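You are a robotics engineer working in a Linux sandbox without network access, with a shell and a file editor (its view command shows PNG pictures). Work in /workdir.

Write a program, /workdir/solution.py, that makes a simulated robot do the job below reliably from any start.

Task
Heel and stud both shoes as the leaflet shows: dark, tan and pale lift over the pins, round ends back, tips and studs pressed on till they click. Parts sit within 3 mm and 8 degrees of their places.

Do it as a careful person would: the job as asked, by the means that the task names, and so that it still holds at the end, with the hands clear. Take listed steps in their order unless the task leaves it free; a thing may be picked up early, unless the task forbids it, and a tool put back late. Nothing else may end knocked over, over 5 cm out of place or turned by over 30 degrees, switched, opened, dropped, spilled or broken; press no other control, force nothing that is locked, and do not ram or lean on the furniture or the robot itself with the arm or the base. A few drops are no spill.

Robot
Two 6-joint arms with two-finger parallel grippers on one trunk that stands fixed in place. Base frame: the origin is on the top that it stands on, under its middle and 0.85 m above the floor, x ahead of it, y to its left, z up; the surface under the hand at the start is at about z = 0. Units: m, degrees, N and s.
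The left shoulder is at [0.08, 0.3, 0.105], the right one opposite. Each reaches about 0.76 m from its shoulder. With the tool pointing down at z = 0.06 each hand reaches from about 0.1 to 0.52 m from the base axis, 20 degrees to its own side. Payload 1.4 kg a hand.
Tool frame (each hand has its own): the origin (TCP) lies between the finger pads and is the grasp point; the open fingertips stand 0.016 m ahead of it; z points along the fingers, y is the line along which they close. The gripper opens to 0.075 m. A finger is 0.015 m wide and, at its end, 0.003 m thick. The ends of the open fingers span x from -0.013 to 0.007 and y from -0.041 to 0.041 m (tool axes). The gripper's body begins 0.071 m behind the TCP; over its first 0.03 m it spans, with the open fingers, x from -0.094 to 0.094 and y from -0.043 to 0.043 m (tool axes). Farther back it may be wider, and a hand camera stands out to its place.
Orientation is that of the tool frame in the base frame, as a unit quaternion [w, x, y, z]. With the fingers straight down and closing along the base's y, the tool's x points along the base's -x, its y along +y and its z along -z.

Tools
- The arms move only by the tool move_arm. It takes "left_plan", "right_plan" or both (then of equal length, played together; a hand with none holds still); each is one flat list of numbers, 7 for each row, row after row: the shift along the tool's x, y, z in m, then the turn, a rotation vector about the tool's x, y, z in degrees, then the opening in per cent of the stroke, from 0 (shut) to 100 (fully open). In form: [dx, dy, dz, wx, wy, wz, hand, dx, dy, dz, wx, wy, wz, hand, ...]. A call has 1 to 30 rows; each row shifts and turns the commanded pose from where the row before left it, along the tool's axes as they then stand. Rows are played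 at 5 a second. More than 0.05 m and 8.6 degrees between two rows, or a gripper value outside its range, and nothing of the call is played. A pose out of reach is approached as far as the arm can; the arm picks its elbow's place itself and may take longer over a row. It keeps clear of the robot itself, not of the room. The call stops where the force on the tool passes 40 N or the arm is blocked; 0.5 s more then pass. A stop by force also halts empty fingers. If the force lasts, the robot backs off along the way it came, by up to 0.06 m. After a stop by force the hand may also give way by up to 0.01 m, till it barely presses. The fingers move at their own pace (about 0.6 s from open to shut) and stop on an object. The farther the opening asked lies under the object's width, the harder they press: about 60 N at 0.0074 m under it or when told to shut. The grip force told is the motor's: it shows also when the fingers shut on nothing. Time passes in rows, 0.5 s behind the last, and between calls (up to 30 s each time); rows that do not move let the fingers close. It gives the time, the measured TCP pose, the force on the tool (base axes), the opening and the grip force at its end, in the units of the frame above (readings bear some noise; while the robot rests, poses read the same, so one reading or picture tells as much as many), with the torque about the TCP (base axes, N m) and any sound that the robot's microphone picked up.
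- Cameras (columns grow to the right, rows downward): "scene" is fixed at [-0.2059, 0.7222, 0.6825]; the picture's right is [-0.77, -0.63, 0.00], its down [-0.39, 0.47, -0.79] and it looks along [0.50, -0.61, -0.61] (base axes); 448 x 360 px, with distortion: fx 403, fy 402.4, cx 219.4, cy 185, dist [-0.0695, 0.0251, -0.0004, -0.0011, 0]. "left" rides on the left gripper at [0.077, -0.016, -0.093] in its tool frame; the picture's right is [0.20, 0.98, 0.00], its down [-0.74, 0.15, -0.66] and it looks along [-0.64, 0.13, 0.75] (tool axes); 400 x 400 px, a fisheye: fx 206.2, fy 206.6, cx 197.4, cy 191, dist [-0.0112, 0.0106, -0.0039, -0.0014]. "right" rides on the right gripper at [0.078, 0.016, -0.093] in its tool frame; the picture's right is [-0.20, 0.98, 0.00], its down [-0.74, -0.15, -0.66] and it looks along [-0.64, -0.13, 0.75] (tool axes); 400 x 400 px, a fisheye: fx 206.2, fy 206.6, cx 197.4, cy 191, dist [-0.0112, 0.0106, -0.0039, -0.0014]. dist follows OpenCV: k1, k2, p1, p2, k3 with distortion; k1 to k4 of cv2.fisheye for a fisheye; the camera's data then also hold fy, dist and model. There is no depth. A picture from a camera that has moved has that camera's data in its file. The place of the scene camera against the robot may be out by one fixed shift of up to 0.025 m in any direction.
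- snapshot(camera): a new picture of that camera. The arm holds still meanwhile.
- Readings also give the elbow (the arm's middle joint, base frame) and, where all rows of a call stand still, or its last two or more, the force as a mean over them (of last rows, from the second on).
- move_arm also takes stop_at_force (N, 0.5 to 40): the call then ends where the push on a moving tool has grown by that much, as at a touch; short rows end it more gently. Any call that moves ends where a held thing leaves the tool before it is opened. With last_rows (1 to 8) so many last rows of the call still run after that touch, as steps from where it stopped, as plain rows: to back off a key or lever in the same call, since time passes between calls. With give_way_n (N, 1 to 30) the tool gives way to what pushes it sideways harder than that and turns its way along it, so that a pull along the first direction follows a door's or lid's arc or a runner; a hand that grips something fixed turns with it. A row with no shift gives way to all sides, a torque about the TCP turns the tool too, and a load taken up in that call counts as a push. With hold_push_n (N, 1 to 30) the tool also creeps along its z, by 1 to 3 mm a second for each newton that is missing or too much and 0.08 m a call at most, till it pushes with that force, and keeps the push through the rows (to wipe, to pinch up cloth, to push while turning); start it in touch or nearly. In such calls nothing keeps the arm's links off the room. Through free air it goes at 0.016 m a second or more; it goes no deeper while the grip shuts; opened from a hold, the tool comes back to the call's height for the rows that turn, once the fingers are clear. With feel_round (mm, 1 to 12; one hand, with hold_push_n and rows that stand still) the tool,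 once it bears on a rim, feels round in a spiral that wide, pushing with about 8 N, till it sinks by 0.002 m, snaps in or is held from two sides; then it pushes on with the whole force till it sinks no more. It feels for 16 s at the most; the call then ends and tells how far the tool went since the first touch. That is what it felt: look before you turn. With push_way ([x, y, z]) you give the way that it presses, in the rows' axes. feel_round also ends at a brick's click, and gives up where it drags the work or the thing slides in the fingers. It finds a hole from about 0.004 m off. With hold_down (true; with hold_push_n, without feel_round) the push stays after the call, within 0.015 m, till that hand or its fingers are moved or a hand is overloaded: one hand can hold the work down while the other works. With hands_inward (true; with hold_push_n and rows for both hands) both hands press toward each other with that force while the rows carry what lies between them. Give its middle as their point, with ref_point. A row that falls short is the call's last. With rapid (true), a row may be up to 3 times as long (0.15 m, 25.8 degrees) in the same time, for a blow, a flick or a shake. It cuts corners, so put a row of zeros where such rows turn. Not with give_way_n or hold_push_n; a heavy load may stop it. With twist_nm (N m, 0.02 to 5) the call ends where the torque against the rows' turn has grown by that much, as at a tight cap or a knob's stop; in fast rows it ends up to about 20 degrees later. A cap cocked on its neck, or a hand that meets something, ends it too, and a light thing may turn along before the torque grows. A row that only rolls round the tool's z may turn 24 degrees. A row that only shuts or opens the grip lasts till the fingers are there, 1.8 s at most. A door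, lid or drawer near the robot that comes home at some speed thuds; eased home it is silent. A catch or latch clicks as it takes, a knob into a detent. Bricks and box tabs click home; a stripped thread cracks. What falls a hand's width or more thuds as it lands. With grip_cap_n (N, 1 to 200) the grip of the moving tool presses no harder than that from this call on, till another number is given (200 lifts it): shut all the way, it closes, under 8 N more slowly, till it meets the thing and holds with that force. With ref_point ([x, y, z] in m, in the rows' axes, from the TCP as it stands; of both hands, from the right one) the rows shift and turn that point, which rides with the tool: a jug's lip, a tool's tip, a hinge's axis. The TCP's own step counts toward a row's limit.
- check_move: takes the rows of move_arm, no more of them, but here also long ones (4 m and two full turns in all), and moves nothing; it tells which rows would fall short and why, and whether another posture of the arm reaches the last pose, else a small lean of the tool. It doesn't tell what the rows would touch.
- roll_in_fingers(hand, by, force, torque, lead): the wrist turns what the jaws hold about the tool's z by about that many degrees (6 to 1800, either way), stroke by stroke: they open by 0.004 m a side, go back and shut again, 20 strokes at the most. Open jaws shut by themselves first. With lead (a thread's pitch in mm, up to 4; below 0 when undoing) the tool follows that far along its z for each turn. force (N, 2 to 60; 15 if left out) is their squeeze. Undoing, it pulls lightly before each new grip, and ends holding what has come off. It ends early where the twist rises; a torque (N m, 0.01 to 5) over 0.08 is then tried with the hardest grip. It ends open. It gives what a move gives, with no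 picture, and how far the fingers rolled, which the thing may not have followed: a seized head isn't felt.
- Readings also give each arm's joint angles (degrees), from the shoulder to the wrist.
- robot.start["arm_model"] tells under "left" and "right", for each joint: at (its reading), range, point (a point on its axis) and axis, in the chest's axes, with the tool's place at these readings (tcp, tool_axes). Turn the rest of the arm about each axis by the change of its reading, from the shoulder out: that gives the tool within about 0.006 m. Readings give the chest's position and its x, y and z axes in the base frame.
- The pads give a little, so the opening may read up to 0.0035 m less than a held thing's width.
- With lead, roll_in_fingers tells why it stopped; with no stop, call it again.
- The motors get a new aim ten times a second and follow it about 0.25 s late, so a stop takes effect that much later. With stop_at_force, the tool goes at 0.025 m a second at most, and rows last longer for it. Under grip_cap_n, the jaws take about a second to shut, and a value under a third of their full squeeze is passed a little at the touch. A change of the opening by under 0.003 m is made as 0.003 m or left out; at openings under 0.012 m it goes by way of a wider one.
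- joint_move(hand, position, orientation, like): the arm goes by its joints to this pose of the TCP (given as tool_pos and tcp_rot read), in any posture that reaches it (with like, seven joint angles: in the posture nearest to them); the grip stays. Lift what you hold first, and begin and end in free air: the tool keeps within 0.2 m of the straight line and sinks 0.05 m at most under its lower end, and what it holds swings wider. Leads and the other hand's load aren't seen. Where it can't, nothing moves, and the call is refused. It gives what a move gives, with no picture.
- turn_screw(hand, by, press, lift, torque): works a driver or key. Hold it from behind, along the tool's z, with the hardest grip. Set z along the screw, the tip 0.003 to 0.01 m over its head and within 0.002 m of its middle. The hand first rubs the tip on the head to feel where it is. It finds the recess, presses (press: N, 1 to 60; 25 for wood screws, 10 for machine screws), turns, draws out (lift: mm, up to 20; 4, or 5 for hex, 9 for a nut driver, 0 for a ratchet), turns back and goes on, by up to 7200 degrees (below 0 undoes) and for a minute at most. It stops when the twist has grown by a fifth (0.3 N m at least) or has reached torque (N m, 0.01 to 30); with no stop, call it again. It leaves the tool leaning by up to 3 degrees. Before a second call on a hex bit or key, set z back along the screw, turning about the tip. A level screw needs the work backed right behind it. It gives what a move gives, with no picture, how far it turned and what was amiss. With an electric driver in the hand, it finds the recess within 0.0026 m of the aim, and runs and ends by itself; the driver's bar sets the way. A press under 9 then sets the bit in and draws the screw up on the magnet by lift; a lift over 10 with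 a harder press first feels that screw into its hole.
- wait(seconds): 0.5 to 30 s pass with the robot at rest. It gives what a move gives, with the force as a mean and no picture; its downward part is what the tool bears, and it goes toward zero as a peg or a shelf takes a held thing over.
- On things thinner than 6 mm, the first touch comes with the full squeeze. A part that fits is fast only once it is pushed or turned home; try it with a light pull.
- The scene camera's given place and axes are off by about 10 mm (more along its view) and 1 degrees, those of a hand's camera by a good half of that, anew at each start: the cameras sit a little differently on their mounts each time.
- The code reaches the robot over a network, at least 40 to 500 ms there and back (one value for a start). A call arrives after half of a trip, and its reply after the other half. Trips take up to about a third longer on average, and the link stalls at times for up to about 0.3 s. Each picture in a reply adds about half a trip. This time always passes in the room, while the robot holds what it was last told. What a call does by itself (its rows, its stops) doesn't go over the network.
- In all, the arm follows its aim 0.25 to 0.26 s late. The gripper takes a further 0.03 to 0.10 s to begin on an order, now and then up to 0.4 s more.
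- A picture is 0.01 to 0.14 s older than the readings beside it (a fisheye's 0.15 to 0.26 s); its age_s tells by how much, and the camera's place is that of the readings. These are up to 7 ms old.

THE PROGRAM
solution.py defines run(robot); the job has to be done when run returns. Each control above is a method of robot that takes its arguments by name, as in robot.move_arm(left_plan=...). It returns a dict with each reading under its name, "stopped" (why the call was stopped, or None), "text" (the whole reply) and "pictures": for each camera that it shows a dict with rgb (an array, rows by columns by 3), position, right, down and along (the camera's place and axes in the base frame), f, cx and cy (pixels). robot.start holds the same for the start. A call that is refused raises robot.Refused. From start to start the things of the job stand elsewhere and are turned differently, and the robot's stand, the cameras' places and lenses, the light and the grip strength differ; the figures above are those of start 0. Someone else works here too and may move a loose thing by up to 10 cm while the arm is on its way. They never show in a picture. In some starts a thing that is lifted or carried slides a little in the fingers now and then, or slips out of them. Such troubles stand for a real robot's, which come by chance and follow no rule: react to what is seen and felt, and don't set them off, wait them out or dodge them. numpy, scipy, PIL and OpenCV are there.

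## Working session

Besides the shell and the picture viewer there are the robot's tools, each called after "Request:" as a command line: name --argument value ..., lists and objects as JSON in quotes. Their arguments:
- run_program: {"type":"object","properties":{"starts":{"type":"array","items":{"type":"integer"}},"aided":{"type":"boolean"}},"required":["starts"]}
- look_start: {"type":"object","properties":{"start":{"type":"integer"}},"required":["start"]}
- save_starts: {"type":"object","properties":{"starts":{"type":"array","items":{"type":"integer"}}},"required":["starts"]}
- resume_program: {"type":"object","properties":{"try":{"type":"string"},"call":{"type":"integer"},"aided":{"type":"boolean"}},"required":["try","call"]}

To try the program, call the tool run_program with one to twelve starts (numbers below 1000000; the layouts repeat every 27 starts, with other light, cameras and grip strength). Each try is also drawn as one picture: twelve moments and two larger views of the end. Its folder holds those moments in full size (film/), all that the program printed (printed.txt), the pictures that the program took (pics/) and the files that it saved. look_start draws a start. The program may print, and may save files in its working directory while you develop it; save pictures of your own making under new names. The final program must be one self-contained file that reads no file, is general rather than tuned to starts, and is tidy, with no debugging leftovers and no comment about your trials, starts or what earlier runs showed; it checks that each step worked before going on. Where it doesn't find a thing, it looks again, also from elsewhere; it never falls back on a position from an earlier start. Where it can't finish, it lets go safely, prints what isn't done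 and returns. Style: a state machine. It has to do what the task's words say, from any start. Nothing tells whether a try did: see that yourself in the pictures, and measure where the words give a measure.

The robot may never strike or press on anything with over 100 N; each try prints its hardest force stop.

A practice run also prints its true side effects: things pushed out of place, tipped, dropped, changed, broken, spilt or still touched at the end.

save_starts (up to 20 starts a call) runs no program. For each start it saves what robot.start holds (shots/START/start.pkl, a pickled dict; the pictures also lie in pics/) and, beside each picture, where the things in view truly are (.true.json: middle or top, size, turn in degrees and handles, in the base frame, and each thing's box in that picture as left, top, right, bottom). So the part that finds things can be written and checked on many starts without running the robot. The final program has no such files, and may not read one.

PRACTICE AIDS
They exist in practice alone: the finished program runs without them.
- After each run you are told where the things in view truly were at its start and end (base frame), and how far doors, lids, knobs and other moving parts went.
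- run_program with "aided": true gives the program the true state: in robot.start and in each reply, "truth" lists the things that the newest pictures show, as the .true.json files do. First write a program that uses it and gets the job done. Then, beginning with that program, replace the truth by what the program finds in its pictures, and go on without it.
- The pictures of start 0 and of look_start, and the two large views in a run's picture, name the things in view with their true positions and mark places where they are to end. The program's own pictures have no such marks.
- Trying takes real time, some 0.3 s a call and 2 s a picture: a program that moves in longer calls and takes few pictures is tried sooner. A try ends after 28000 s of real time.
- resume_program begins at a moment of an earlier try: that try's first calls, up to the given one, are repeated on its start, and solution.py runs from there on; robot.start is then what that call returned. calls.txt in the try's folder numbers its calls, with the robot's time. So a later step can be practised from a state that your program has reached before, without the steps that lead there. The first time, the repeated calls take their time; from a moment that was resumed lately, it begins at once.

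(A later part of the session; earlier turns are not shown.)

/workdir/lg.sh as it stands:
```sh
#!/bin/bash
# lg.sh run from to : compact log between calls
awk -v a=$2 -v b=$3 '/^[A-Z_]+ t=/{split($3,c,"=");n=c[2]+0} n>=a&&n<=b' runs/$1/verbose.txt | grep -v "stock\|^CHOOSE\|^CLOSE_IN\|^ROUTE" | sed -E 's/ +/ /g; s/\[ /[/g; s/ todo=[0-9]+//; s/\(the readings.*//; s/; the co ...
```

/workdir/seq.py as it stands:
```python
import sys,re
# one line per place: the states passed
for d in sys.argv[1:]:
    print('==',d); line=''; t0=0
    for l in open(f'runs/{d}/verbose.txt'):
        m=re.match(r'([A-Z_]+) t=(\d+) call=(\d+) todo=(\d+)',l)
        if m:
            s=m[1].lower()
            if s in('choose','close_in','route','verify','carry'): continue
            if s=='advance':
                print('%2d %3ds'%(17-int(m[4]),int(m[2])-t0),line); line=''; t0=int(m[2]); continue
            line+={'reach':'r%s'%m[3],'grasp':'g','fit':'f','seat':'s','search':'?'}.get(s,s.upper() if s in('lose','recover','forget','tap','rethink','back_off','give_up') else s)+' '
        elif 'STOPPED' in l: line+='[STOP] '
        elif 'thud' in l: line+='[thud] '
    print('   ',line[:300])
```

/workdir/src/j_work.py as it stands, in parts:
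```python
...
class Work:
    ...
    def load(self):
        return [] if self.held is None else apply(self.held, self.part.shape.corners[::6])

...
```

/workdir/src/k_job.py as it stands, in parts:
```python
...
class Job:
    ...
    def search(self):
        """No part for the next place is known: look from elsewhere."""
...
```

Request:
run_program --starts '[27,28,30,32,13,15,16,17,18,19,29,36]' --aided true

```text
start 27: the program ran to its end; ended at 1035 s after 701 calls; force stops 0; side effects: none; picture: runs/024_start27/film.png
truly, at the start (base frame, m): shoe jack middle [0.235, 0.058, 0.07], turned -90.0 degrees; dark heel lift middle [0.171, 0.415, 0.01], turned -176.0 degrees; tan heel lift middle [0.268, 0.351, 0.013], turned -106.0 degrees; pale heel lift middle [0.395, 0.363, 0.013], turned -90.0 degrees; dark heel lift middle [0.309, 0.268, 0.013], turned -90.0 degrees; tan heel lift middle [0.394, 0.268, 0.013], turned -90.0 degrees; pale heel lift middle [0.228, 0.268, 0.013], turned -90.0 degrees; rubber heel tip middle [0.274, 0.442, 0.013], turned 44.0 degrees; sole stud middle [0.249, -0.22, 0.016], turned -133.0 degrees; sole stud middle [0.148, -0.218, 0.008], turned 173.0 degrees; sole stud middle [0.188, -0.174, 0.016], turned 101.0 degrees; sole stud middle [0.371, -0.157, 0.008], turned -109.0 degrees; rubber heel tip middle [0.357, 0.458, 0.013], turned -90.0 degrees; sole stud middle [0.364, -0.321, 0.008], turned 48.0 degrees; sole stud middle [0.367, -0.244, 0.008], turned -81.0 degrees; sole stud middle [0.245, -0.403, 0.008], turned -95.0 degrees
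truly, at the end (base frame, m): shoe jack middle [0.235, 0.058, 0.07], turned -90.0 degrees; dark heel lift middle [0.147, -0.042, 0.11], turned -89.0 degrees; tan heel lift middle [0.148, -0.042, 0.12], turned -90.0 degrees; pale heel lift middle [0.148, 0.158, 0.13], turned -88.0 degrees; dark heel lift middle [0.147, 0.158, 0.11], turned -90.0 degrees; tan heel lift middle [0.148, 0.158, 0.12], turned -90.0 degrees; pale heel lift middle [0.148, -0.042, 0.13], turned -90.0 degrees; rubber heel tip middle [0.149, 0.158, 0.14], turned -90.0 degrees; sole stud middle [0.259, -0.021, 0.137], turned -67.0 degrees; sole stud middle [0.259, -0.063, 0.137], turned 64.0 degrees; sole stud middle [0.301, -0.024, 0.137], turned 144.0 degrees; sole stud middle [0.259, 0.179, 0.137], turned -72.0 degrees; rubber heel tip middle [0.149, -0.042, 0.14], turned -90.0 degrees; sole stud middle [0.301, -0.06, 0.137], turned -108.0 degrees; sole stud middle [0.301, 0.14, 0.137], turned -25.0 degrees; sole stud middle [0.259, 0.137, 0.137], turned 25.0 degrees
truly, parts that move: eyelet press ram slides from 0 (shut) to 22 (open) mm: -0 at the start, -0 to -0 on the way, -0 at the end; parcel scale tare button slides from 0 (shut) to 2 (open) mm: -0 at the start, -0 to -0 on the way, -0 at the end; label printer print button slides from 0 (shut) to 2 (open) mm: -0 at the start, -0 to -0 on the way, -0 at the end; label printer power switch turns from -7 (shut) to 7 (open) degrees: -7 at the start, -7 to -7 on the way, -7 at the end
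Both shoes are heeled and studded.
real 1812 robot 1035 cpu 97 {'search': 2, 'rethink': 3, 'grasp': 23, 'turn': 7, 'fit': 17, 'tap': 4}

start 28: the program ran to its end; ended at 880 s after 643 calls; force stops 0; side effects: none; picture: runs/024_start28/film.png
truly, at the start (base frame, m): shoe jack middle [0.234, 0.044, 0.07], turned -90.0 degrees; dark heel lift middle [0.22, 0.346, 0.013], turned 138.0 degrees; tan heel lift middle [0.311, 0.363, 0.013], turned -90.0 degrees; pale heel lift middle [0.408, 0.395, 0.013], turned 95.0 degrees; dark heel lift middle [0.309, 0.268, 0.013], turned -90.0 degrees; tan heel lift middle [0.394, 0.268, 0.013], turned -90.0 degrees; pale heel lift middle [0.228, 0.268, 0.013], turned -90.0 degrees; rubber heel tip middle [0.229, 0.462, 0.013], turned 77.0 degrees; sole stud middle [0.185, -0.285, 0.016], turned 68.0 degrees; sole stud middle [0.267, -0.299, 0.015], turned 11.0 degrees; rubber heel tip middle [0.312, 0.449, 0.013], turned 29.0 degrees; sole stud middle [0.318, -0.335, 0.016], turned 38.0 degrees; sole stud middle [0.253, -0.356, 0.016], turned 127.0 degrees; sole stud middle [0.385, -0.36, 0.008], turned -87.0 degrees; sole stud middle [0.322, -0.394, 0.008], turned -167.0 degrees; label printer print button middle [0.54, -0.305, 0.07], slid to -0.0 (shut 0.0, open 0.002)
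truly, at the end (base frame, m): shoe jack middle [0.234, 0.044, 0.07], turned -90.0 degrees; dark heel lift middle [0.145, -0.056, 0.11], turned -90.0 degrees; tan heel lift middle [0.146, -0.055, 0.12], turned -90.0 degrees; pale heel lift middle [0.147, -0.056, 0.13], turned -90.0 degrees; dark heel lift middle [0.146, 0.144, 0.11], turned -90.0 degrees; tan heel lift middle [0.147, 0.144, 0.12], turned -90.0 degrees; pale heel lift middle [0.148, 0.144, 0.13], turned -90.0 degrees; rubber heel tip middle [0.148, -0.056, 0.14], turned -90.0 degrees; sole stud middle [0.3, -0.075, 0.137], turned 118.0 degrees; rubber heel tip middle [0.149, 0.144, 0.14], turned -90.0 degrees; sole stud middle [0.259, 0.165, 0.137], turned 110.0 degrees; sole stud middle [0.259, 0.123, 0.137], turned -139.0 degrees; sole stud middle [0.301, 0.125, 0.137], turned -21.0 degrees; sole stud middle [0.301, 0.161, 0.137], turned -87.0 degrees; heel board middle [0.31, 0.363, 0.004], turned -90.0 degrees; stud board middle [0.255, -0.272, 0.009], turned -90.0 degrees
truly, parts that move: label printer print button slides from 0 (shut) to 2 (open) mm: -0 at the start, -0 to -0 on the way, -0 at the end; label printer power switch turns from -7 (shut) to 7 (open) degrees: -7 at the start, -7 to -7 on the way, -7 at the end; eyelet press ram slides from 0 (shut) to 22 (open) mm: -0 at the start, -0 to -0 on the way, -0 at the end; parcel scale tare button slides from 0 (shut) to 2 (open) mm: -0 at the start, -0 to -0 on the way, -0 at the end; eyelet press lever turns from 0 (shut) to 50 (open) degrees: -0 at the start, -0 to -0 on the way, -0 at the end
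Both shoes are heeled and studded.
real 1637 robot 880 cpu 92 {'search': 1, 'rethink': 2, 'forget': 2, 'grasp': 22, 'turn': 6, 'fit': 19, 'tap': 2}

start 30: the program ran to its end; ended at 265 s after 160 calls; force stops 0; side effects: none; picture: runs/024_start30/film.png
truly, at the start (base frame, m): shoe jack middle [0.235, 0.058, 0.07], turned -90.0 degrees; dark heel lift middle [0.15, 0.358, 0.009], turned -165.0 degrees; tan heel lift middle [0.308, 0.369, 0.013], turned -92.0 degrees; pale heel lift middle [0.389, 0.383, 0.013], turned -64.0 degrees; dark heel lift middle [0.303, 0.274, 0.013], turned -92.0 degrees; tan heel lift middle [0.388, 0.271, 0.013], turned -92.0 degrees; pale heel lift middle [0.227, 0.258, 0.013], turned 103.0 degrees; rubber heel tip middle [0.165, 0.468, 0.009], turned -51.0 degrees; sole stud middle [0.221, -0.153, 0.008], turned -109.0 degrees; sole stud middle [0.157, -0.198, 0.008], turned 151.0 degrees; sole stud middle [0.26, -0.191, 0.016], turned -154.0 degrees; sole stud middle [0.22, -0.133, 0.008], turned 87.0 degrees; rubber heel tip middle [0.307, 0.466, 0.013], turned 60.0 degrees; sole stud middle [0.372, -0.153, 0.008], turned -114.0 degrees; sole stud middle [0.342, -0.328, 0.008], turned -68.0 degrees; sole stud middle [0.25, -0.353, 0.016], turned 111.0 degrees
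truly, at the end (base frame, m): shoe jack middle [0.235, 0.058, 0.07], turned -90.0 degrees; dark heel lift middle [0.15, 0.358, 0.009], turned -165.0 degrees; tan heel lift middle [0.308, 0.369, 0.013], turned -92.0 degrees; pale heel lift middle [0.389, 0.383, 0.013], turned -64.0 degrees; dark heel lift middle [0.147, 0.157, 0.11], turned -90.0 degrees; tan heel lift middle [0.388, 0.271, 0.013], turned -92.0 degrees; pale heel lift middle [0.227, 0.258, 0.013], turned 103.0 degrees; rubber heel tip middle [0.165, 0.468, 0.009], turned -51.0 degrees; sole stud middle [0.221, -0.153, 0.008], turned -109.0 degrees; sole stud middle [0.157, -0.198, 0.008], turned 151.0 degrees; sole stud middle [0.26, -0.191, 0.016], turned -154.0 degrees; sole stud middle [0.22, -0.133, 0.008], turned 87.0 degrees; rubber heel tip middle [0.307, 0.466, 0.013], turned 60.0 degrees; sole stud middle [0.372, -0.153, 0.008], turned -114.0 degrees; sole stud middle [0.342, -0.328, 0.008], turned -68.0 degrees; sole stud middle [0.25, -0.353, 0.016], turned 111.0 degrees
Not done: dark lift on the right shoe, tan lift on the left shoe, tan lift on the right shoe, pale lift on the left shoe, pale lift on the right shoe, tip on the left shoe, tip on the right shoe, stud on the left shoe, stud on the left shoe, stud on the left shoe, stud on the left shoe, stud on the right shoe, stud on the right shoe, stud on the right shoe, stud on the right shoe
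real 321 robot 265 cpu 42 {'search': 27, 'back_off': 3, 'grasp': 1, 'fit': 1}

start 32: the program ran to its end; ended at 1068 s after 721 calls; force stops 0; side effects: none; picture: runs/024_start32/film.png
truly, at the start (base frame, m): shoe jack middle [0.235, 0.058, 0.07], turned -90.0 degrees; tan heel lift middle [0.269, 0.388, 0.013], turned -16.0 degrees; pale heel lift middle [0.409, 0.362, 0.013], turned 1.0 degrees; dark heel lift middle [0.31, 0.268, 0.013], turned -90.0 degrees; tan heel lift middle [0.395, 0.268, 0.013], turned -90.0 degrees; pale heel lift middle [0.228, 0.268, 0.013], turned -90.0 degrees; rubber heel tip middle [0.267, 0.458, 0.013], turned -90.0 degrees; sole stud middle [0.264, -0.225, 0.016], turned 127.0 degrees; sole stud middle [0.185, -0.284, 0.016], turned -84.0 degrees; sole stud middle [0.299, -0.136, 0.008], turned 158.0 degrees; rubber heel tip middle [0.357, 0.458, 0.013], turned -90.0 degrees; sole stud middle [0.381, -0.251, 0.008], turned -112.0 degrees; sole stud middle [0.215, -0.132, 0.008], turned -10.0 degrees; sole stud middle [0.322, -0.324, 0.017], turned 86.0 degrees; sole stud middle [0.352, -0.173, 0.008], turned -89.0 degrees; shoe leaflet middle [0.55, 0.258, 0.133], turned -90.0 degrees
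truly, at the end (base frame, m): shoe jack middle [0.235, 0.058, 0.07], turned -90.0 degrees; dark heel lift middle [0.147, -0.042, 0.11], turned -90.0 degrees; tan heel lift middle [0.147, 0.158, 0.12], turned -90.0 degrees; pale heel lift middle [0.149, 0.158, 0.13], turned -90.0 degrees; dark heel lift middle [0.146, 0.158, 0.11], turned -89.0 degrees; tan heel lift middle [0.148, -0.042, 0.12], turned -90.0 degrees; pale heel lift middle [0.148, -0.042, 0.13], turned -90.0 degrees; rubber heel tip middle [0.149, -0.042, 0.14], turned -90.0 degrees; sole stud middle [0.259, -0.021, 0.137], turned -34.0 degrees; sole stud middle [0.301, 0.176, 0.137], turned 171.0 degrees; sole stud middle [0.301, -0.06, 0.137], turned -13.0 degrees; sole stud middle [0.259, -0.063, 0.137], turned 39.0 degrees; rubber heel tip middle [0.149, 0.158, 0.14], turned -90.0 degrees; sole stud middle [0.259, 0.179, 0.137], turned -52.0 degrees; sole stud middle [0.301, 0.14, 0.137], turned -4.0 degrees; sole stud middle [0.301, -0.024, 0.137], turned -52.0 degrees
truly, parts that move: label printer print button slides from 0 (shut) to 2 (open) mm: -0 at the start, -0 to -0 on the way, -0 at the end; label printer power switch turns from -7 (shut) to 7 (open) degrees: -7 at the start, -7 to -7 on the way, -7 at the end; eyelet press ram slides from 0 (shut) to 22 (open) mm: -0 at the start, -0 to -0 on the way, -0 at the end
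Both shoes are heeled and studded.
real 1795 robot 1068 cpu 102 {'search': 5, 'rethink': 1, 'back_off': 4, 'grasp': 24, 'turn': 8, 'fit': 16, 'tap': 3, 'recover': 1}

start 13: the program ran to its end; ended at 1214 s after 820 calls; force stops 0; side effects: none; picture: runs/024_start13/film.png
truly, at the start (base frame, m): shoe jack middle [0.235, 0.058, 0.07], turned -90.0 degrees; dark heel lift middle [0.19, 0.356, 0.013], turned -139.0 degrees; tan heel lift middle [0.311, 0.363, 0.013], turned -90.0 degrees; pale heel lift middle [0.395, 0.363, 0.013], turned -90.0 degrees; dark heel lift middle [0.309, 0.268, 0.013], turned -90.0 degrees; tan heel lift middle [0.394, 0.268, 0.013], turned -90.0 degrees; pale heel lift middle [0.228, 0.268, 0.013], turned -90.0 degrees; rubber heel tip middle [0.276, 0.471, 0.013], turned -58.0 degrees; sole stud middle [0.171, -0.171, 0.008], turned 81.0 degrees; sole stud middle [0.164, -0.206, 0.008], turned 25.0 degrees; sole stud middle [0.252, -0.246, 0.017], turned 94.0 degrees; sole stud middle [0.367, -0.311, 0.008], turned 171.0 degrees; rubber heel tip middle [0.357, 0.458, 0.013], turned -90.0 degrees; sole stud middle [0.361, -0.249, 0.008], turned 150.0 degrees; sole stud middle [0.303, -0.142, 0.008], turned 124.0 degrees; sole stud middle [0.231, -0.401, 0.008], turned -24.0 degrees
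truly, at the end (base frame, m): shoe jack middle [0.235, 0.058, 0.07], turned -90.0 degrees; dark heel lift middle [0.146, -0.042, 0.11], turned -90.0 degrees; tan heel lift middle [0.147, -0.042, 0.12], turned -90.0 degrees; pale heel lift middle [0.148, 0.158, 0.13], turned -90.0 degrees; dark heel lift middle [0.146, 0.158, 0.11], turned -90.0 degrees; tan heel lift middle [0.147, 0.158, 0.12], turned -89.0 degrees; pale heel lift middle [0.149, -0.042, 0.13], turned -90.0 degrees; rubber heel tip middle [0.149, 0.158, 0.14], turned -89.0 degrees; sole stud middle [0.301, 0.14, 0.137], turned 40.0 degrees; sole stud middle [0.301, -0.024, 0.137], turned -45.0 degrees; sole stud middle [0.259, 0.137, 0.137], turned 144.0 degrees; sole stud middle [0.259, -0.021, 0.137], turned 147.0 degrees; rubber heel tip middle [0.149, -0.042, 0.14], turned -90.0 degrees; sole stud middle [0.301, -0.06, 0.137], turned 157.0 degrees; sole stud middle [0.259, 0.179, 0.137], turned -174.0 degrees; sole stud middle [0.301, 0.176, 0.137], turned 82.0 degrees
Both shoes are heeled and studded.
real 2096 robot 1214 cpu 127 {'rethink': 3, 'back_off': 1, 'grasp': 28, 'turn': 12, 'fit': 16, 'tap': 6}

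start 15: the program ran to its end; ended at 894 s after 653 calls; force stops 0; side effects: none; picture: runs/024_start15/film.png
truly, at the start (base frame, m): shoe jack middle [0.234, 0.058, 0.07], turned -91.0 degrees; dark heel lift middle [0.212, 0.31, 0.013], turned 73.0 degrees; tan heel lift middle [0.31, 0.363, 0.013], turned -90.0 degrees; pale heel lift middle [0.395, 0.389, 0.013], turned -160.0 degrees; dark heel lift middle [0.309, 0.268, 0.013], turned -90.0 degrees; tan heel lift middle [0.394, 0.268, 0.013], turned -90.0 degrees; pale heel lift middle [0.168, 0.466, 0.01], turned -135.0 degrees; rubber heel tip middle [0.257, 0.472, 0.013], turned 30.0 degrees; sole stud middle [0.151, -0.2, 0.008], turned 24.0 degrees; sole stud middle [0.257, -0.217, 0.016], turned -154.0 degrees; sole stud middle [0.22, -0.297, 0.02], turned -90.0 degrees; sole stud middle [0.326, -0.334, 0.016], turned 132.0 degrees; rubber heel tip middle [0.357, 0.458, 0.013], turned -90.0 degrees; sole stud middle [0.349, -0.259, 0.009], turned 90.0 degrees; sole stud middle [0.148, -0.262, 0.008], turned 124.0 degrees; sole stud middle [0.326, -0.225, 0.016], turned -163.0 degrees
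truly, at the end (base frame, m): shoe jack middle [0.234, 0.058, 0.07], turned -91.0 degrees; dark heel lift middle [0.143, -0.04, 0.11], turned -91.0 degrees; tan heel lift middle [0.144, -0.041, 0.12], turned -91.0 degrees; pale heel lift middle [0.149, 0.16, 0.13], turned -91.0 degrees; dark heel lift middle [0.147, 0.16, 0.11], turned -91.0 degrees; tan heel lift middle [0.148, 0.16, 0.12], turned -91.0 degrees; pale heel lift middle [0.145, -0.041, 0.13], turned -91.0 degrees; rubber heel tip middle [0.15, 0.16, 0.14], turned -90.0 degrees; sole stud middle [0.301, 0.139, 0.137], turned -96.0 degrees; sole stud middle [0.298, -0.025, 0.137], turned 39.0 degrees; sole stud middle [0.26, 0.179, 0.137], turned -153.0 degrees; rubber heel tip middle [0.146, -0.04, 0.14], turned -91.0 degrees; sole stud middle [0.255, -0.063, 0.137], turned 137.0 degrees; sole stud middle [0.297, -0.061, 0.137], turned 23.0 degrees; sole stud middle [0.302, 0.175, 0.137], turned -116.0 degrees; heel board middle [0.31, 0.363, 0.004], turned -90.0 degrees
truly, parts that move: label printer power switch turns from -7 (shut) to 7 (open) degrees: -7 at the start, -7 to -7 on the way, -7 at the end; parcel scale tare button slides from 0 (shut) to 2 (open) mm: -0 at the start, -0 to -0 on the way, -0 at the end
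Both shoes are heeled and studded.
real 1568 robot 894 cpu 91 {'search': 4, 'forget': 1, 'grasp': 24, 'turn': 8, 'fit': 16}

start 16: the program ran to its end; ended at 1030 s after 822 calls; force stops 0; side effects: none; picture: runs/024_start16/film.png
truly, at the start (base frame, m): shoe jack middle [0.235, 0.058, 0.07], turned -90.0 degrees; dark heel lift middle [0.177, 0.457, 0.012], turned 58.0 degrees; tan heel lift middle [0.311, 0.363, 0.013], turned -90.0 degrees; pale heel lift middle [0.396, 0.363, 0.013], turned -90.0 degrees; dark heel lift middle [0.31, 0.268, 0.013], turned -90.0 degrees; tan heel lift middle [0.394, 0.268, 0.013], turned -90.0 degrees; pale heel lift middle [0.228, 0.268, 0.013], turned -90.0 degrees; rubber heel tip middle [0.267, 0.458, 0.013], turned -90.0 degrees; sole stud middle [0.163, -0.225, 0.008], turned 88.0 degrees; sole stud middle [0.167, -0.18, 0.008], turned -147.0 degrees; sole stud middle [0.181, -0.301, 0.008], turned -111.0 degrees; sole stud middle [0.348, -0.376, 0.008], turned -166.0 degrees; rubber heel tip middle [0.357, 0.458, 0.013], turned -90.0 degrees; sole stud middle [0.145, -0.246, 0.008], turned 21.0 degrees; sole stud middle [0.266, -0.147, 0.008], turned 33.0 degrees; sole stud middle [0.336, -0.168, 0.008], turned 5.0 degrees
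truly, at the end (base frame, m): shoe jack middle [0.235, 0.058, 0.07], turned -90.0 degrees; dark heel lift middle [0.147, -0.042, 0.11], turned -90.0 degrees; tan heel lift middle [0.148, -0.042, 0.12], turned -89.0 degrees; pale heel lift middle [0.148, 0.158, 0.13], turned -90.0 degrees; dark heel lift middle [0.146, 0.158, 0.11], turned -90.0 degrees; tan heel lift middle [0.147, 0.158, 0.12], turned -90.0 degrees; pale heel lift middle [0.149, -0.042, 0.13], turned -90.0 degrees; rubber heel tip middle [0.149, -0.042, 0.14], turned -89.0 degrees; sole stud middle [0.301, -0.06, 0.137], turned 126.0 degrees; sole stud middle [0.259, -0.063, 0.137], turned 24.0 degrees; sole stud middle [0.301, -0.024, 0.137], turned -45.0 degrees; sole stud middle [0.259, 0.179, 0.137], turned -82.0 degrees; rubber heel tip middle [0.149, 0.158, 0.14], turned -91.0 degrees; sole stud middle [0.259, -0.021, 0.137], turned 47.0 degrees; stud board middle [0.267, -0.279, 0.009], turned -93.0 degrees; heel board middle [0.31, 0.363, 0.004], turned -90.0 degrees
truly, parts that move: eyelet press ram slides from 0 (shut) to 22 (open) mm: -0 at the start, -0 to -0 on the way, -0 at the end; label printer print button slides from 0 (shut) to 2 (open) mm: -0 at the start, -0 to -0 on the way, -0 at the end; parcel scale tare button slides from 0 (shut) to 2 (open) mm: -0 at the start, -0 to -0 on the way, -0 at the end; label printer power switch turns from -7 (shut) to 7 (open) degrees: -7 at the start, -7 to -7 on the way, -7 at the end
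Both shoes are heeled and studded.
real 1826 robot 1030 cpu 121 {'rethink': 1, 'grasp': 28, 'turn': 12, 'fit': 17, 'tap': 5, 'lose': 1, 'recover': 1}

start 17: the program ran to its end; ended at 338 s after 222 calls; force stops 0; side effects: none; picture: runs/024_start17/film.png
truly, at the start (base frame, m): shoe jack middle [0.234, 0.033, 0.07], turned -90.0 degrees; dark heel lift middle [0.198, 0.358, 0.013], turned 57.0 degrees; tan heel lift middle [0.311, 0.363, 0.013], turned -90.0 degrees; pale heel lift middle [0.396, 0.363, 0.013], turned -90.0 degrees; dark heel lift middle [0.31, 0.268, 0.013], turned -90.0 degrees; tan heel lift middle [0.395, 0.268, 0.013], turned -90.0 degrees; pale heel lift middle [0.228, 0.268, 0.013], turned -90.0 degrees; rubber heel tip middle [0.267, 0.458, 0.013], turned -90.0 degrees; sole stud middle [0.243, -0.257, 0.015], turned -111.0 degrees; sole stud middle [0.164, -0.191, 0.008], turned -93.0 degrees; sole stud middle [0.275, -0.396, 0.008], turned 32.0 degrees; rubber heel tip middle [0.357, 0.458, 0.013], turned -90.0 degrees; sole stud middle [0.38, -0.33, 0.008], turned 9.0 degrees; sole stud middle [0.316, -0.256, 0.016], turned -122.0 degrees; sole stud middle [0.129, -0.156, 0.008], turned 122.0 degrees; sole stud middle [0.255, -0.31, 0.016], turned 50.0 degrees
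truly, at the end (base frame, m): shoe jack middle [0.234, 0.033, 0.07], turned -90.0 degrees; dark heel lift middle [0.145, 0.132, 0.11], turned -89.0 degrees; tan heel lift middle [0.311, 0.363, 0.013], turned -90.0 degrees; pale heel lift middle [0.396, 0.363, 0.013], turned -90.0 degrees; dark heel lift middle [0.31, 0.268, 0.013], turned -90.0 degrees; tan heel lift middle [0.395, 0.268, 0.013], turned -90.0 degrees; pale heel lift middle [0.228, 0.268, 0.013], turned -90.0 degrees; rubber heel tip middle [0.267, 0.458, 0.013], turned -90.0 degrees; sole stud middle [0.243, -0.257, 0.015], turned -111.0 degrees; sole stud middle [0.164, -0.191, 0.008], turned -93.0 degrees; sole stud middle [0.275, -0.396, 0.008], turned 32.0 degrees; rubber heel tip middle [0.357, 0.458, 0.013], turned -90.0 degrees; sole stud middle [0.38, -0.33, 0.008], turned 9.0 degrees; sole stud middle [0.316, -0.256, 0.016], turned -122.0 degrees; sole stud middle [0.129, -0.156, 0.008], turned 122.0 degrees; sole stud middle [0.255, -0.31, 0.016], turned 50.0 degrees
Not done: dark lift on the right shoe, tan lift on the left shoe, tan lift on the right shoe, pale lift on the left shoe, pale lift on the right shoe, tip on the left shoe, tip on the right shoe, stud on the left shoe, stud on the left shoe, stud on the left shoe, stud on the left shoe, stud on the right shoe, stud on the right shoe, stud on the right shoe, stud on the right shoe
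real 414 robot 338 cpu 49 {'search': 27, 'forget': 16, 'grasp': 1, 'fit': 1}

start 18: the program ran to its end; ended at 527 s after 423 calls; force stops 0; side effects: none; picture: runs/024_start18/film.png
truly, at the start (base frame, m): shoe jack middle [0.235, 0.058, 0.07], turned -90.0 degrees; dark heel lift middle [0.189, 0.35, 0.013], turned 32.0 degrees; tan heel lift middle [0.223, 0.25, 0.013], turned -80.0 degrees; pale heel lift middle [0.395, 0.363, 0.013], turned -90.0 degrees; dark heel lift middle [0.308, 0.282, 0.013], turned 0.0 degrees; tan heel lift middle [0.39, 0.288, 0.013], turned -177.0 degrees; pale heel lift middle [0.242, 0.469, 0.013], turned -100.0 degrees; rubber heel tip middle [0.134, 0.239, 0.005], turned 176.0 degrees; sole stud middle [0.161, -0.148, 0.008], turned 144.0 degrees; sole stud middle [0.151, -0.215, 0.008], turned -59.0 degrees; sole stud middle [0.354, -0.316, 0.008], turned 107.0 degrees; rubber heel tip middle [0.329, 0.466, 0.013], turned 179.0 degrees; sole stud middle [0.385, -0.367, 0.008], turned 37.0 degrees; sole stud middle [0.369, -0.233, 0.008], turned -173.0 degrees; sole stud middle [0.318, -0.156, 0.008], turned -133.0 degrees; sole stud middle [0.262, -0.158, 0.008], turned 21.0 degrees
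truly, at the end (base frame, m): shoe jack middle [0.235, 0.058, 0.07], turned -90.0 degrees; dark heel lift middle [0.147, 0.158, 0.11], turned -90.0 degrees; tan heel lift middle [0.147, -0.042, 0.12], turned -89.0 degrees; pale heel lift middle [0.148, 0.158, 0.13], turned -90.0 degrees; dark heel lift middle [0.146, -0.042, 0.11], turned -90.0 degrees; tan heel lift middle [0.148, 0.158, 0.12], turned -90.0 degrees; pale heel lift middle [0.148, -0.042, 0.13], turned -90.0 degrees; rubber heel tip middle [0.134, 0.239, 0.005], turned 176.0 degrees; sole stud middle [0.161, -0.148, 0.008], turned 144.0 degrees; sole stud middle [0.151, -0.215, 0.008], turned -59.0 degrees; sole stud middle [0.354, -0.316, 0.008], turned 107.0 degrees; rubber heel tip middle [0.149, 0.158, 0.14], turned -89.0 degrees; sole stud middle [0.385, -0.367, 0.008], turned 37.0 degrees; sole stud middle [0.369, -0.233, 0.008], turned -173.0 degrees; sole stud middle [0.318, -0.156, 0.008], turned -133.0 degrees; sole stud middle [0.262, -0.158, 0.008], turned 21.0 degrees
Not done: tip on the right shoe, stud on the left shoe, stud on the left shoe, stud on the left shoe, stud on the left shoe, stud on the right shoe, stud on the right shoe, stud on the right shoe, stud on the right shoe
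real 777 robot 527 cpu 47 {'search': 28, 'forget': 1, 'grasp': 13, 'turn': 6, 'fit': 8}

start 19: the program ran to its end; ended at 1226 s after 815 calls; force stops 13, the hardest at 57 N; side effects: none; picture: runs/024_start19/film.png
truly, at the start (base frame, m): shoe jack middle [0.285, 0.058, 0.07], turned -90.0 degrees; dark heel lift middle [0.184, 0.291, 0.005], turned 131.0 degrees; tan heel lift middle [0.244, 0.471, 0.013], turned -73.0 degrees; pale heel lift middle [0.446, 0.394, 0.013], turned -34.0 degrees; dark heel lift middle [0.359, 0.268, 0.013], turned -90.0 degrees; tan heel lift middle [0.442, 0.287, 0.013], turned 78.0 degrees; pale heel lift middle [0.284, 0.25, 0.013], turned -3.0 degrees; rubber heel tip middle [0.282, 0.359, 0.013], turned -15.0 degrees; sole stud middle [0.188, -0.16, 0.008], turned -99.0 degrees; sole stud middle [0.209, -0.217, 0.008], turned 38.0 degrees; sole stud middle [0.285, -0.197, 0.015], turned 90.0 degrees; sole stud middle [0.37, -0.218, 0.016], turned -66.0 degrees; rubber heel tip middle [0.356, 0.394, 0.013], turned 173.0 degrees; sole stud middle [0.419, -0.154, 0.008], turned 120.0 degrees; sole stud middle [0.401, -0.3, 0.008], turned 25.0 degrees; sole stud middle [0.426, -0.365, 0.008], turned 19.0 degrees
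truly, at the end (base frame, m): shoe jack middle [0.269, 0.047, 0.07], turned -98.0 degrees; dark heel lift middle [0.167, -0.039, 0.11], turned -98.0 degrees; tan heel lift middle [0.168, -0.04, 0.12], turned -98.0 degrees; pale heel lift middle [0.169, -0.04, 0.13], turned -99.0 degrees; sole stud middle [0.318, -0.079, 0.137], turned 95.0 degrees; sole stud middle [0.303, 0.122, 0.137], turned 109.0 degrees; sole stud middle [0.323, -0.043, 0.137], turned 118.0 degrees; sole stud middle [0.345, 0.119, 0.137], turned -23.0 degrees; rubber heel tip middle [0.17, -0.04, 0.14], turned -97.0 degrees; sole stud middle [0.35, 0.155, 0.137], turned 153.0 degrees; sole stud middle [0.309, 0.164, 0.137], turned 85.0 degrees; sole stud middle [0.362, -0.408, 0.007], turned -60.0 degrees; stud board middle [0.297, -0.26, 0.009], turned -90.0 degrees; heel board middle [0.36, 0.363, 0.004], turned -90.0 degrees; eyelet press ram middle [0.37, -0.48, 0.109], slid to 0.0 (shut 0.0, open 0.022); eyelet press lever middle [0.345, -0.48, 0.299], turned to -0.0 degrees (shut 0.0, open 50.0)
truly, parts that move: eyelet press ram slides from 0 (shut) to 22 (open) mm: -0 at the start, -0 to 5.9 on the way, 0 at the end; work table third drawer slides from 0 (shut) to 296 (open) mm: 0 at the start, 0 to 0 on the way, 0 at the end; label printer print button slides from 0 (shut) to 2 (open) mm: -0 at the start, -0 to -0 on the way, -0 at the end; label printer power switch turns from -7 (shut) to 7 (open) degrees: -7 at the start, -7 to -7 on the way, -7 at the end; eyelet press lever turns from 0 (shut) to 50 (open) degrees: 9.9 at the start, -0 to 13.2 on the way, -0 at the end; parcel scale tare button slides from 0 (shut) to 2 (open) mm: -0 at the start, -0 to -0 on the way, -0 at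 the end; work table second drawer slides from 0 (shut) to 296 (open) mm: 0 at the start, 0 to 0 on the way, 0 at the end
Not done: stud on the right shoe
real 1954 robot 1226 cpu 161 {'search': 28, 'rethink': 2, 'back_off': 12, 'forget': 7, 'grasp': 20, 'turn': 5, 'fit': 15, 'tap': 1, 'recover': 14}

start 29: the program ran to its end; ended at 1207 s after 958 calls; force stops 0; side effects: none; picture: runs/024_start29/film.png
truly, at the start (base frame, m): shoe jack middle [0.278, 0.057, 0.07], turned -87.0 degrees; dark heel lift middle [0.174, 0.373, 0.005], turned -152.0 degrees; tan heel lift middle [0.361, 0.363, 0.013], turned -90.0 degrees; pale heel lift middle [0.446, 0.363, 0.013], turned -90.0 degrees; dark heel lift middle [0.36, 0.268, 0.013], turned -90.0 degrees; tan heel lift middle [0.445, 0.268, 0.013], turned -90.0 degrees; pale heel lift middle [0.278, 0.268, 0.013], turned -90.0 degrees; rubber heel tip middle [0.317, 0.458, 0.013], turned -90.0 degrees; sole stud middle [0.201, -0.213, 0.008], turned -152.0 degrees; sole stud middle [0.303, -0.252, 0.017], turned -89.0 degrees; sole stud middle [0.303, -0.208, 0.017], turned 94.0 degrees; sole stud middle [0.42, -0.327, 0.008], turned 107.0 degrees; rubber heel tip middle [0.407, 0.458, 0.013], turned -90.0 degrees; sole stud middle [0.407, -0.356, 0.008], turned -153.0 degrees; sole stud middle [0.218, -0.15, 0.008], turned 126.0 degrees; sole stud middle [0.317, -0.41, 0.01], turned -7.0 degrees
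truly, at the end (base frame, m): shoe jack middle [0.278, 0.056, 0.07], turned -87.0 degrees; dark heel lift middle [0.194, -0.048, 0.11], turned -87.0 degrees; tan heel lift middle [0.195, -0.047, 0.12], turned -87.0 degrees; pale heel lift middle [0.187, 0.152, 0.13], turned -88.0 degrees; dark heel lift middle [0.185, 0.152, 0.11], turned -87.0 degrees; tan heel lift middle [0.186, 0.152, 0.12], turned -87.0 degrees; pale heel lift middle [0.196, -0.048, 0.13], turned -87.0 degrees; rubber heel tip middle [0.197, -0.047, 0.14], turned -87.0 degrees; sole stud middle [0.348, -0.022, 0.137], turned 161.0 degrees; sole stud middle [0.34, 0.141, 0.137], turned -58.0 degrees; sole stud middle [0.306, -0.021, 0.137], turned 166.0 degrees; sole stud middle [0.339, 0.177, 0.137], turned 163.0 degrees; rubber heel tip middle [0.188, 0.152, 0.14], turned -87.0 degrees; sole stud middle [0.349, -0.058, 0.138], turned 37.0 degrees; sole stud middle [0.298, 0.136, 0.137], turned 110.0 degrees; sole stud middle [0.308, -0.063, 0.137], turned -123.0 degrees
truly, parts that move: eyelet press ram slides from 0 (shut) to 22 (open) mm: -0 at the start, -0 to -0 on the way, -0 at the end
Both shoes are heeled and studded.
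real 2195 robot 1207 cpu 133 {'search': 5, 'rethink': 3, 'grasp': 31, 'turn': 15, 'fit': 24, 'tap': 3}

start 36: the program ran to its end; ended at 744 s after 600 calls; force stops 0; side effects: none; picture: runs/024_start36/film.png
truly, at the start (base frame, m): shoe jack middle [0.228, 0.058, 0.07], turned -90.0 degrees; dark heel lift middle [0.181, 0.397, 0.012], turned -141.0 degrees; tan heel lift middle [0.306, 0.353, 0.013], turned -136.0 degrees; pale heel lift middle [0.396, 0.363, 0.013], turned -90.0 degrees; dark heel lift middle [0.31, 0.268, 0.013], turned -90.0 degrees; tan heel lift middle [0.394, 0.268, 0.013], turned -90.0 degrees; pale heel lift middle [0.228, 0.268, 0.013], turned -90.0 degrees; rubber heel tip middle [0.267, 0.458, 0.013], turned -90.0 degrees; sole stud middle [0.164, -0.172, 0.008], turned -97.0 degrees; sole stud middle [0.164, -0.212, 0.008], turned -162.0 degrees; rubber heel tip middle [0.367, 0.443, 0.013], turned 44.0 degrees; sole stud middle [0.344, -0.212, 0.009], turned 87.0 degrees; sole stud middle [0.317, -0.15, 0.008], turned -52.0 degrees; sole stud middle [0.357, -0.38, 0.008], turned -71.0 degrees; sole stud middle [0.359, -0.169, 0.008], turned 126.0 degrees; label printer print button middle [0.54, -0.305, 0.07], slid to -0.0 (shut 0.0, open 0.002)
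truly, at the end (base frame, m): shoe jack middle [0.228, 0.058, 0.07], turned -90.0 degrees; dark heel lift middle [0.178, 0.394, 0.012], turned -146.0 degrees; tan heel lift middle [0.306, 0.353, 0.013], turned -136.0 degrees; pale heel lift middle [0.395, 0.363, 0.013], turned -90.0 degrees; dark heel lift middle [0.261, 0.391, 0.013], turned 100.0 degrees; tan heel lift middle [0.394, 0.269, 0.013], turned -90.0 degrees; pale heel lift middle [0.228, 0.268, 0.013], turned -90.0 degrees; rubber heel tip middle [0.267, 0.458, 0.013], turned -90.0 degrees; sole stud middle [0.164, -0.172, 0.008], turned -97.0 degrees; sole stud middle [0.164, -0.212, 0.008], turned -162.0 degrees; rubber heel tip middle [0.367, 0.443, 0.013], turned 44.0 degrees; sole stud middle [0.344, -0.212, 0.009], turned 87.0 degrees; sole stud middle [0.317, -0.15, 0.008], turned -52.0 degrees; sole stud middle [0.357, -0.38, 0.008], turned -71.0 degrees; sole stud middle [0.359, -0.169, 0.008], turned 126.0 degrees; heel board middle [0.31, 0.363, 0.004], turned -90.0 degrees
truly, parts that move: label printer print button slides from 0 (shut) to 2 (open) mm: -0 at the start, -0 to -0 on the way, -0 at the end; label printer power switch turns from -7 (shut) to 7 (open) degrees: -7 at the start, -7 to -7 on the way, -7 at the end
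Not done: dark lift on the left shoe, dark lift on the right shoe, tan lift on the left shoe, tan lift on the right shoe, pale lift on the left shoe, pale lift on the right shoe, tip on the left shoe, tip on the right shoe, stud on the left shoe, stud on the left shoe, stud on the left shoe, stud on the left shoe, stud on the right shoe, stud on the right shoe, stud on the right shoe, stud on the right shoe
real 1098 robot 744 cpu 87 {'search': 17, 'back_off': 26, 'forget': 1, 'grasp': 3, 'turn': 3, 'fit': 6}
```

```bash
cd /workdir
python3 seq.py 024_start{30,17,18,36,19} | cut -c1-330; ./lg.sh 024_start30 40 110 140 | grep -v "^SEARCH" | head -40
```

```text
== 024_start30
 1  69s calibrate survey r19 g f s 
    r41 r43 ? ? ? r54 BACK_OFF ? ? r68 ? ? ? ? r82 BACK_OFF ? ? r96 ? ? ? ? r110 ? ? ? ? r124 ? ? ? ? r138 BACK_OFF ? ? r153 ? ? GIVE_UP 
== 024_start17
 1  62s calibrate survey r19 g f s 
    r46 FORGET ? r55 FORGET ? r64 FORGET ? r73 FORGET ? r82 FORGET ? r91 FORGET ? r100 FORGET ? r109 FORGET ? ? ? ? ? ? r133 FORGET ? r142 FORGET ? r151 FORGET ? r160 FORGET ? r169 FORGET ? r178 FORGET ? ? r190 FORGET ? ? ? ? ? ? r214 FORGET ? GIVE_UP 
== 024_start18
 1 107s calibrate survey r16 FORGET r22 g turn r41 g turn r62 g f s 
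 2  37s ? r91 g f s 
 3  53s r119 g turn r138 g f s 
 4  57s r160 g turn r180 g f s 
 5  35s r205 g f s 
 6  51s r239 g turn r258 g f s 
 7  70s r284 g turn r304 g f f s 
    ? ? ? ? ? ? ? ? ? ? ? ? ? ? ? ? ? ? ? ? ? ? ? ? ? ? ? GIVE_UP 
== 024_start36
    calibrate survey r19 BACK_OFF r34 BACK_OFF r49 BACK_OFF ? r67 g turn r92 BACK_OFF r107 BACK_OFF r117 BACK_OFF r130 FORGET ? r138 BACK_OFF r153 BACK_OFF r168 BACK_OFF r183 BACK_OFF ? r195 BACK_OFF r210 BACK_OFF ? ? r225 BACK_OFF r240 BACK_OFF ? ? r255 BACK_OFF r270 BACK_OFF ? ? r291 BACK_OFF r307 BAC
== 024_start19
 1  57s calibrate survey r16 g f s 
 2  63s r46 g turn r65 g f s 
 3  34s r91 g f s 
 4  44s ? ? r121 g f s 
 5  32s r147 g f s 
 6  59s r175 g turn r195 g f s 
 7  34s r221 g f s 
 8  63s r251 g turn r271 g f s 
 9  77s calibrate survey r323 g f s 
10  42s r349 g f s 
11  39s r375 g f s 
12  39s r401 g f s 
13  41s r428 g f s 
14  46s r457 RETHINK r461 g f s 
15 118s r490 g turn r516 g turn r541 g f s TAP 
    r577 BACK_OFF r585 BACK_OFF r593 BACK_OFF ? r604 BACK_OFF ? ? r618 BACK_OFF ? [STOP] RECOVER ? [STOP] RECOVER ? [STOP] RECOVER ? ? r641 [STOP] RECOVER r645 FORGET r649 BACK_OFF r657 FORGET ? ? r664 [STOP] RECOVER r668 BACK_OFF r676 FORGET r680 BACK_OFF ? ? r692 [STOP] RECOVER r696 BACK_OFF r704 BACK
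VERIFY t=69 call=40
 jack True 0.85/63/h4/s1.1 #41
 in_place True 0.75/44/h1/s0.6 #41 | err [1.4 -0.2 -0. ] tilt 0/0 dyaw 0
ADVANCE t=69 call=41
REACH t=69 call=41
 plan dark lift [153.4 356.8 11.3] ['220:90/-25', '332:180/-25']
REACH t=69 call=43
 plan dark lift [153.4 356.8 11.3] ['220:90/-25', '332:180/-25']
REACH t=89 call=54
 plan dark lift [153.1 357.7 11.2] ['81:90/-25', '152:180/-25', '378:0/-12']
 locate True 0.87/48/h2/s0.3 #58 [152.6 357.9 12. ] off [1.1 -1.5 53.1] | err [1.8 -0.4 3. ] tilt 6/8 dyaw -1
 locate True 0.89/49/h2/s0.6 #60 [152.6 357.9 11.6] off [-0.6 0. 19.5] | err [1.9 -0.6 2.6] tilt 7/8 dyaw -1
BACK_OFF t=102 call=61
REACH t=111 call=68
 plan dark lift [153. 356.4 11.6] ['241:90/-25', '329:180/-25']
REACH t=137 call=82
 plan dark lift [153.2 358.1 12.2] ['105:90/-25', '133:180/-25', '381:0/-12']
 locate True 0.87/48/h2/s0.3 #86 [152.7 357.9 11.7] off [1.6 -1.2 54.1] | err [2. -0.5 2.7] tilt 7/8 dyaw -1
 locate True 0.89/49/h2/s0.9 #88 [152.7 357.6 11.6] off [-0.1 0.1 20.1] | err [1.8 -1. 2.6] tilt 8/8 dyaw -1
BACK_OFF t=150 call=89
REACH t=161 call=96
 plan dark lift [152.7 357.6 11.6] ['333:90/-25', '342:180/-25']
REACH t=183 call=110
 plan dark lift [152.8 358.3 10. ] ['258:90/-25', '270:180/-25']
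```

```bash
cd /workdir && cat > calls.py <<'E'
import pickle,sys,re,numpy as np
np.set_printoptions(precision=0,suppress=True,linewidth=200)
L=pickle.load(open(f'runs/{sys.argv[1]}/log.pkl','rb'))
for n in range(int(sys.argv[2]),int(sys.argv[3])+1):
    name,kw,r=L[n]; s='left' if 'left' in str(list(kw)+[kw.get('hand')]) else 'right'
    if name=='snapshot': continue
    if not isinstance(r,dict): print(n,name,r[:150]); continue
    t=r.get('text',''); extra=' '.join(l for l in t.split('\n') if re.search('short|meet|row \d|stopped',l))[:int(sys.argv[4]) if len(sys.argv)>4 else 200]
    if s+'_tool_pos' in r: print(n,name[:5],len(kw.get(s+'_plan',[]))//7,np.array(r[s+'_tool_pos'])*1000,np.delete(r[s+'_joint angles'],2),np.array(r[s+'_force']),'%.0f'%(r[s+'_opening']*1000),extra)
    else: print(n,name,extra or t[:60])
E
python3 calls.py 024_start30 41 62 330 2>&1 | grep -v Warn; python3 calls.py 024_start36 19 34 2>&1 | grep -v Warn;  ./lg.sh 024_start36 19 33 140
```

```text
  t=r.get('text',''); extra=' '.join(l for l in t.split('\n') if re.search('short|meet|row \d|stopped',l))[:int(sys.argv[4]) if len(sys.argv)>4 else 200]
42 check_move left hand would fall short: row 4, 5 (row 4: the arm would meet the robot's body; short by 0.016 m and 0.0 degrees; no clear posture reaches the last pose from here; it does with the tool turned by [-14.0, -3.0, 6.0] degrees about the base axes)
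43 check_move left hand would fall short: row 3, 4, 5 (row 3: the arm would meet the robot's body; short by 0.019 m and 26.0 degrees; no clear posture reaches the last pose from here; it does with the tool turned by [-24.0, 14.0, -11.0] degrees about the base axes)
44 check_move left hand would fall short: row 4, 5 (row 4: the arm would meet the robot's body; short by 0.016 m and 0.0 degrees; no clear posture reaches the last pose from here; it does with the tool turned by [-14.0, -3.0, 6.0] degrees about the base axes)
45 check_move left hand would fall short: row 3, 4, 5 (row 3: the arm would meet the robot's body; short by 0.019 m and 26.0 degrees; no clear posture reaches the last pose from here; it does with the tool turned by [-24.0, 14.0, -11.0] degrees about the base axes)
46 move_ 22 [383. 294. 142.] [ 2. 21. 76. 83. 92.  0.] [ 5. -1.  1.] 75 
47 joint 0 [383. 294. 142.] [ 2. 21. 76. 83. 92.  0.] [ 5. -0.  2.] 75 
49 move_ 10 [287. 301. 146.] [ -5.  -2. 102.  81.  93.  43.] [ 4. -1.  3.] 75 
50 joint 0 [287. 301. 146.] [ -5.  -2. 102.  81.  93.  43.] [3. 0. 2.] 75 
52 move_ 8 [227. 382. 148.] [-23.  -8. 107.  82.  91.  -7.] [3. 1. 2.] 75 
53 joint 0 [226. 383. 148.] [-24.  -9. 107.  82.  91.  -7.] [4. 0. 3.] 75 
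55 check_move every row is in reach
56 move_ 10 [155. 357.  86.] [-21.   1. 124.  83.  94.  -8.] [-0.  1. -0.] 75 
57 joint 0 [155. 357.  85.] [-21.   1. 124.  83.  94.  -8.] [ 0. -1.  1.] 75 
59 move_ 5 [152. 358.  51.] [-24.  -2. 132.  72.  93. -11.] [3. 1. 1.] 75 
61 move_ 6 [151. 358.  50.] [-24.  -2. 132.  72.  93. -12.] [4. 1. 2.] 75 left hand out of reach, approached as far as the arm can: row 1 (row 1: the arm would meet the robot's body; short by 0.003 m and 1.0 degrees)
62 move_ 4 [152. 358. 100.] [-24.  -6. 124.  84.  92. -12.] [-0.  0. -3.] 75 
  t=r.get('text',''); extra=' '.join(l for l in t.split('\n') if re.search('short|meet|row \d|stopped',l))[:int(sys.argv[4]) if len(sys.argv)>4 else 200]
20 check_move every row is in reach
21 move_ 15 [310. 272.  78.] [ -1.  -4. 119.  66.  64. -93.] [ 2. -1. -0.] 75 
22 joint 0 [309. 272.  77.] [ -1.  -4. 119.  66.  64. -93.] [4. 0. 3.] 75 
24 move_ 5 [310. 273.  39.] [ -1.  -2. 126.  56.  65. -93.] [ 0. -2.  2.] 75 
26 move_ 5 [310. 272.  25.] [ -1.  -1. 128.  53.  64. -92.] [2. 0. 6.] 75 
28 move_ 5 [310. 273.  24.] [ -2.  -1. 128.  53.  64. -93.] [ 2. -1.  6.] 75 
30 move_ 5 [310. 274.  24.] [ -2.  -1. 128.  53.  64. -93.] [ 1. -1.  6.] 75 
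32 move_ 5 [310. 274.  24.] [ -2.  -1. 128.  53.  64. -93.] [ 2. -1.  4.] 75 
34 move_ 4 [313. 272.  50.] [ -0.  -3. 124.  58.  65. -93.] [ 0.  1. -2.] 75 
REACH t=27 call=19
 plan dark lift [311.1 263.7 14.3] ['8:-90/27']
 locate True 1.00/59/h2/s0.1 #23 [312.3 263.7 12.2] off [-0.3 -8.3 52.1] | err [-4.2 4.7 -0.8] tilt 0/0 dyaw 1
 locate True 1.00/59/h2/s0.9 #25 [312.3 263.7 12.6] off [0.4 -7.6 13.1] | err [-3.9 4.5 -0.4] tilt 0/0 dyaw 1
 locate True 1.00/59/h2/s0.6 #27 [312.3 263.6 12.5] off [1.1 -7.5 -0.1] | err [-3.9 4.3 -0.5] tilt 0/0 dyaw 1
 locate True 1.00/59/h2/s0.4 #29 [312.3 263.7 12.4] off [1.1 -7.2 -0.2] | err [-3.9 4.3 -0.6] tilt 0/0 dyaw 1
 locate True 0.98/58/h1/s0.3 #31 [312.3 263.6 12.4] off [1.1 -7. -0.1] | err [-3.9 4.3 -0.6] tilt 0/0 dyaw 1
 locate True 1.00/59/h2/s0.6 #33 [312.3 263.6 12.4] off [1.1 -6.5 0. ] | err [-3.9 4.2 -0.6] tilt 0/0 dyaw 1
BACK_OFF t=42 call=33
```

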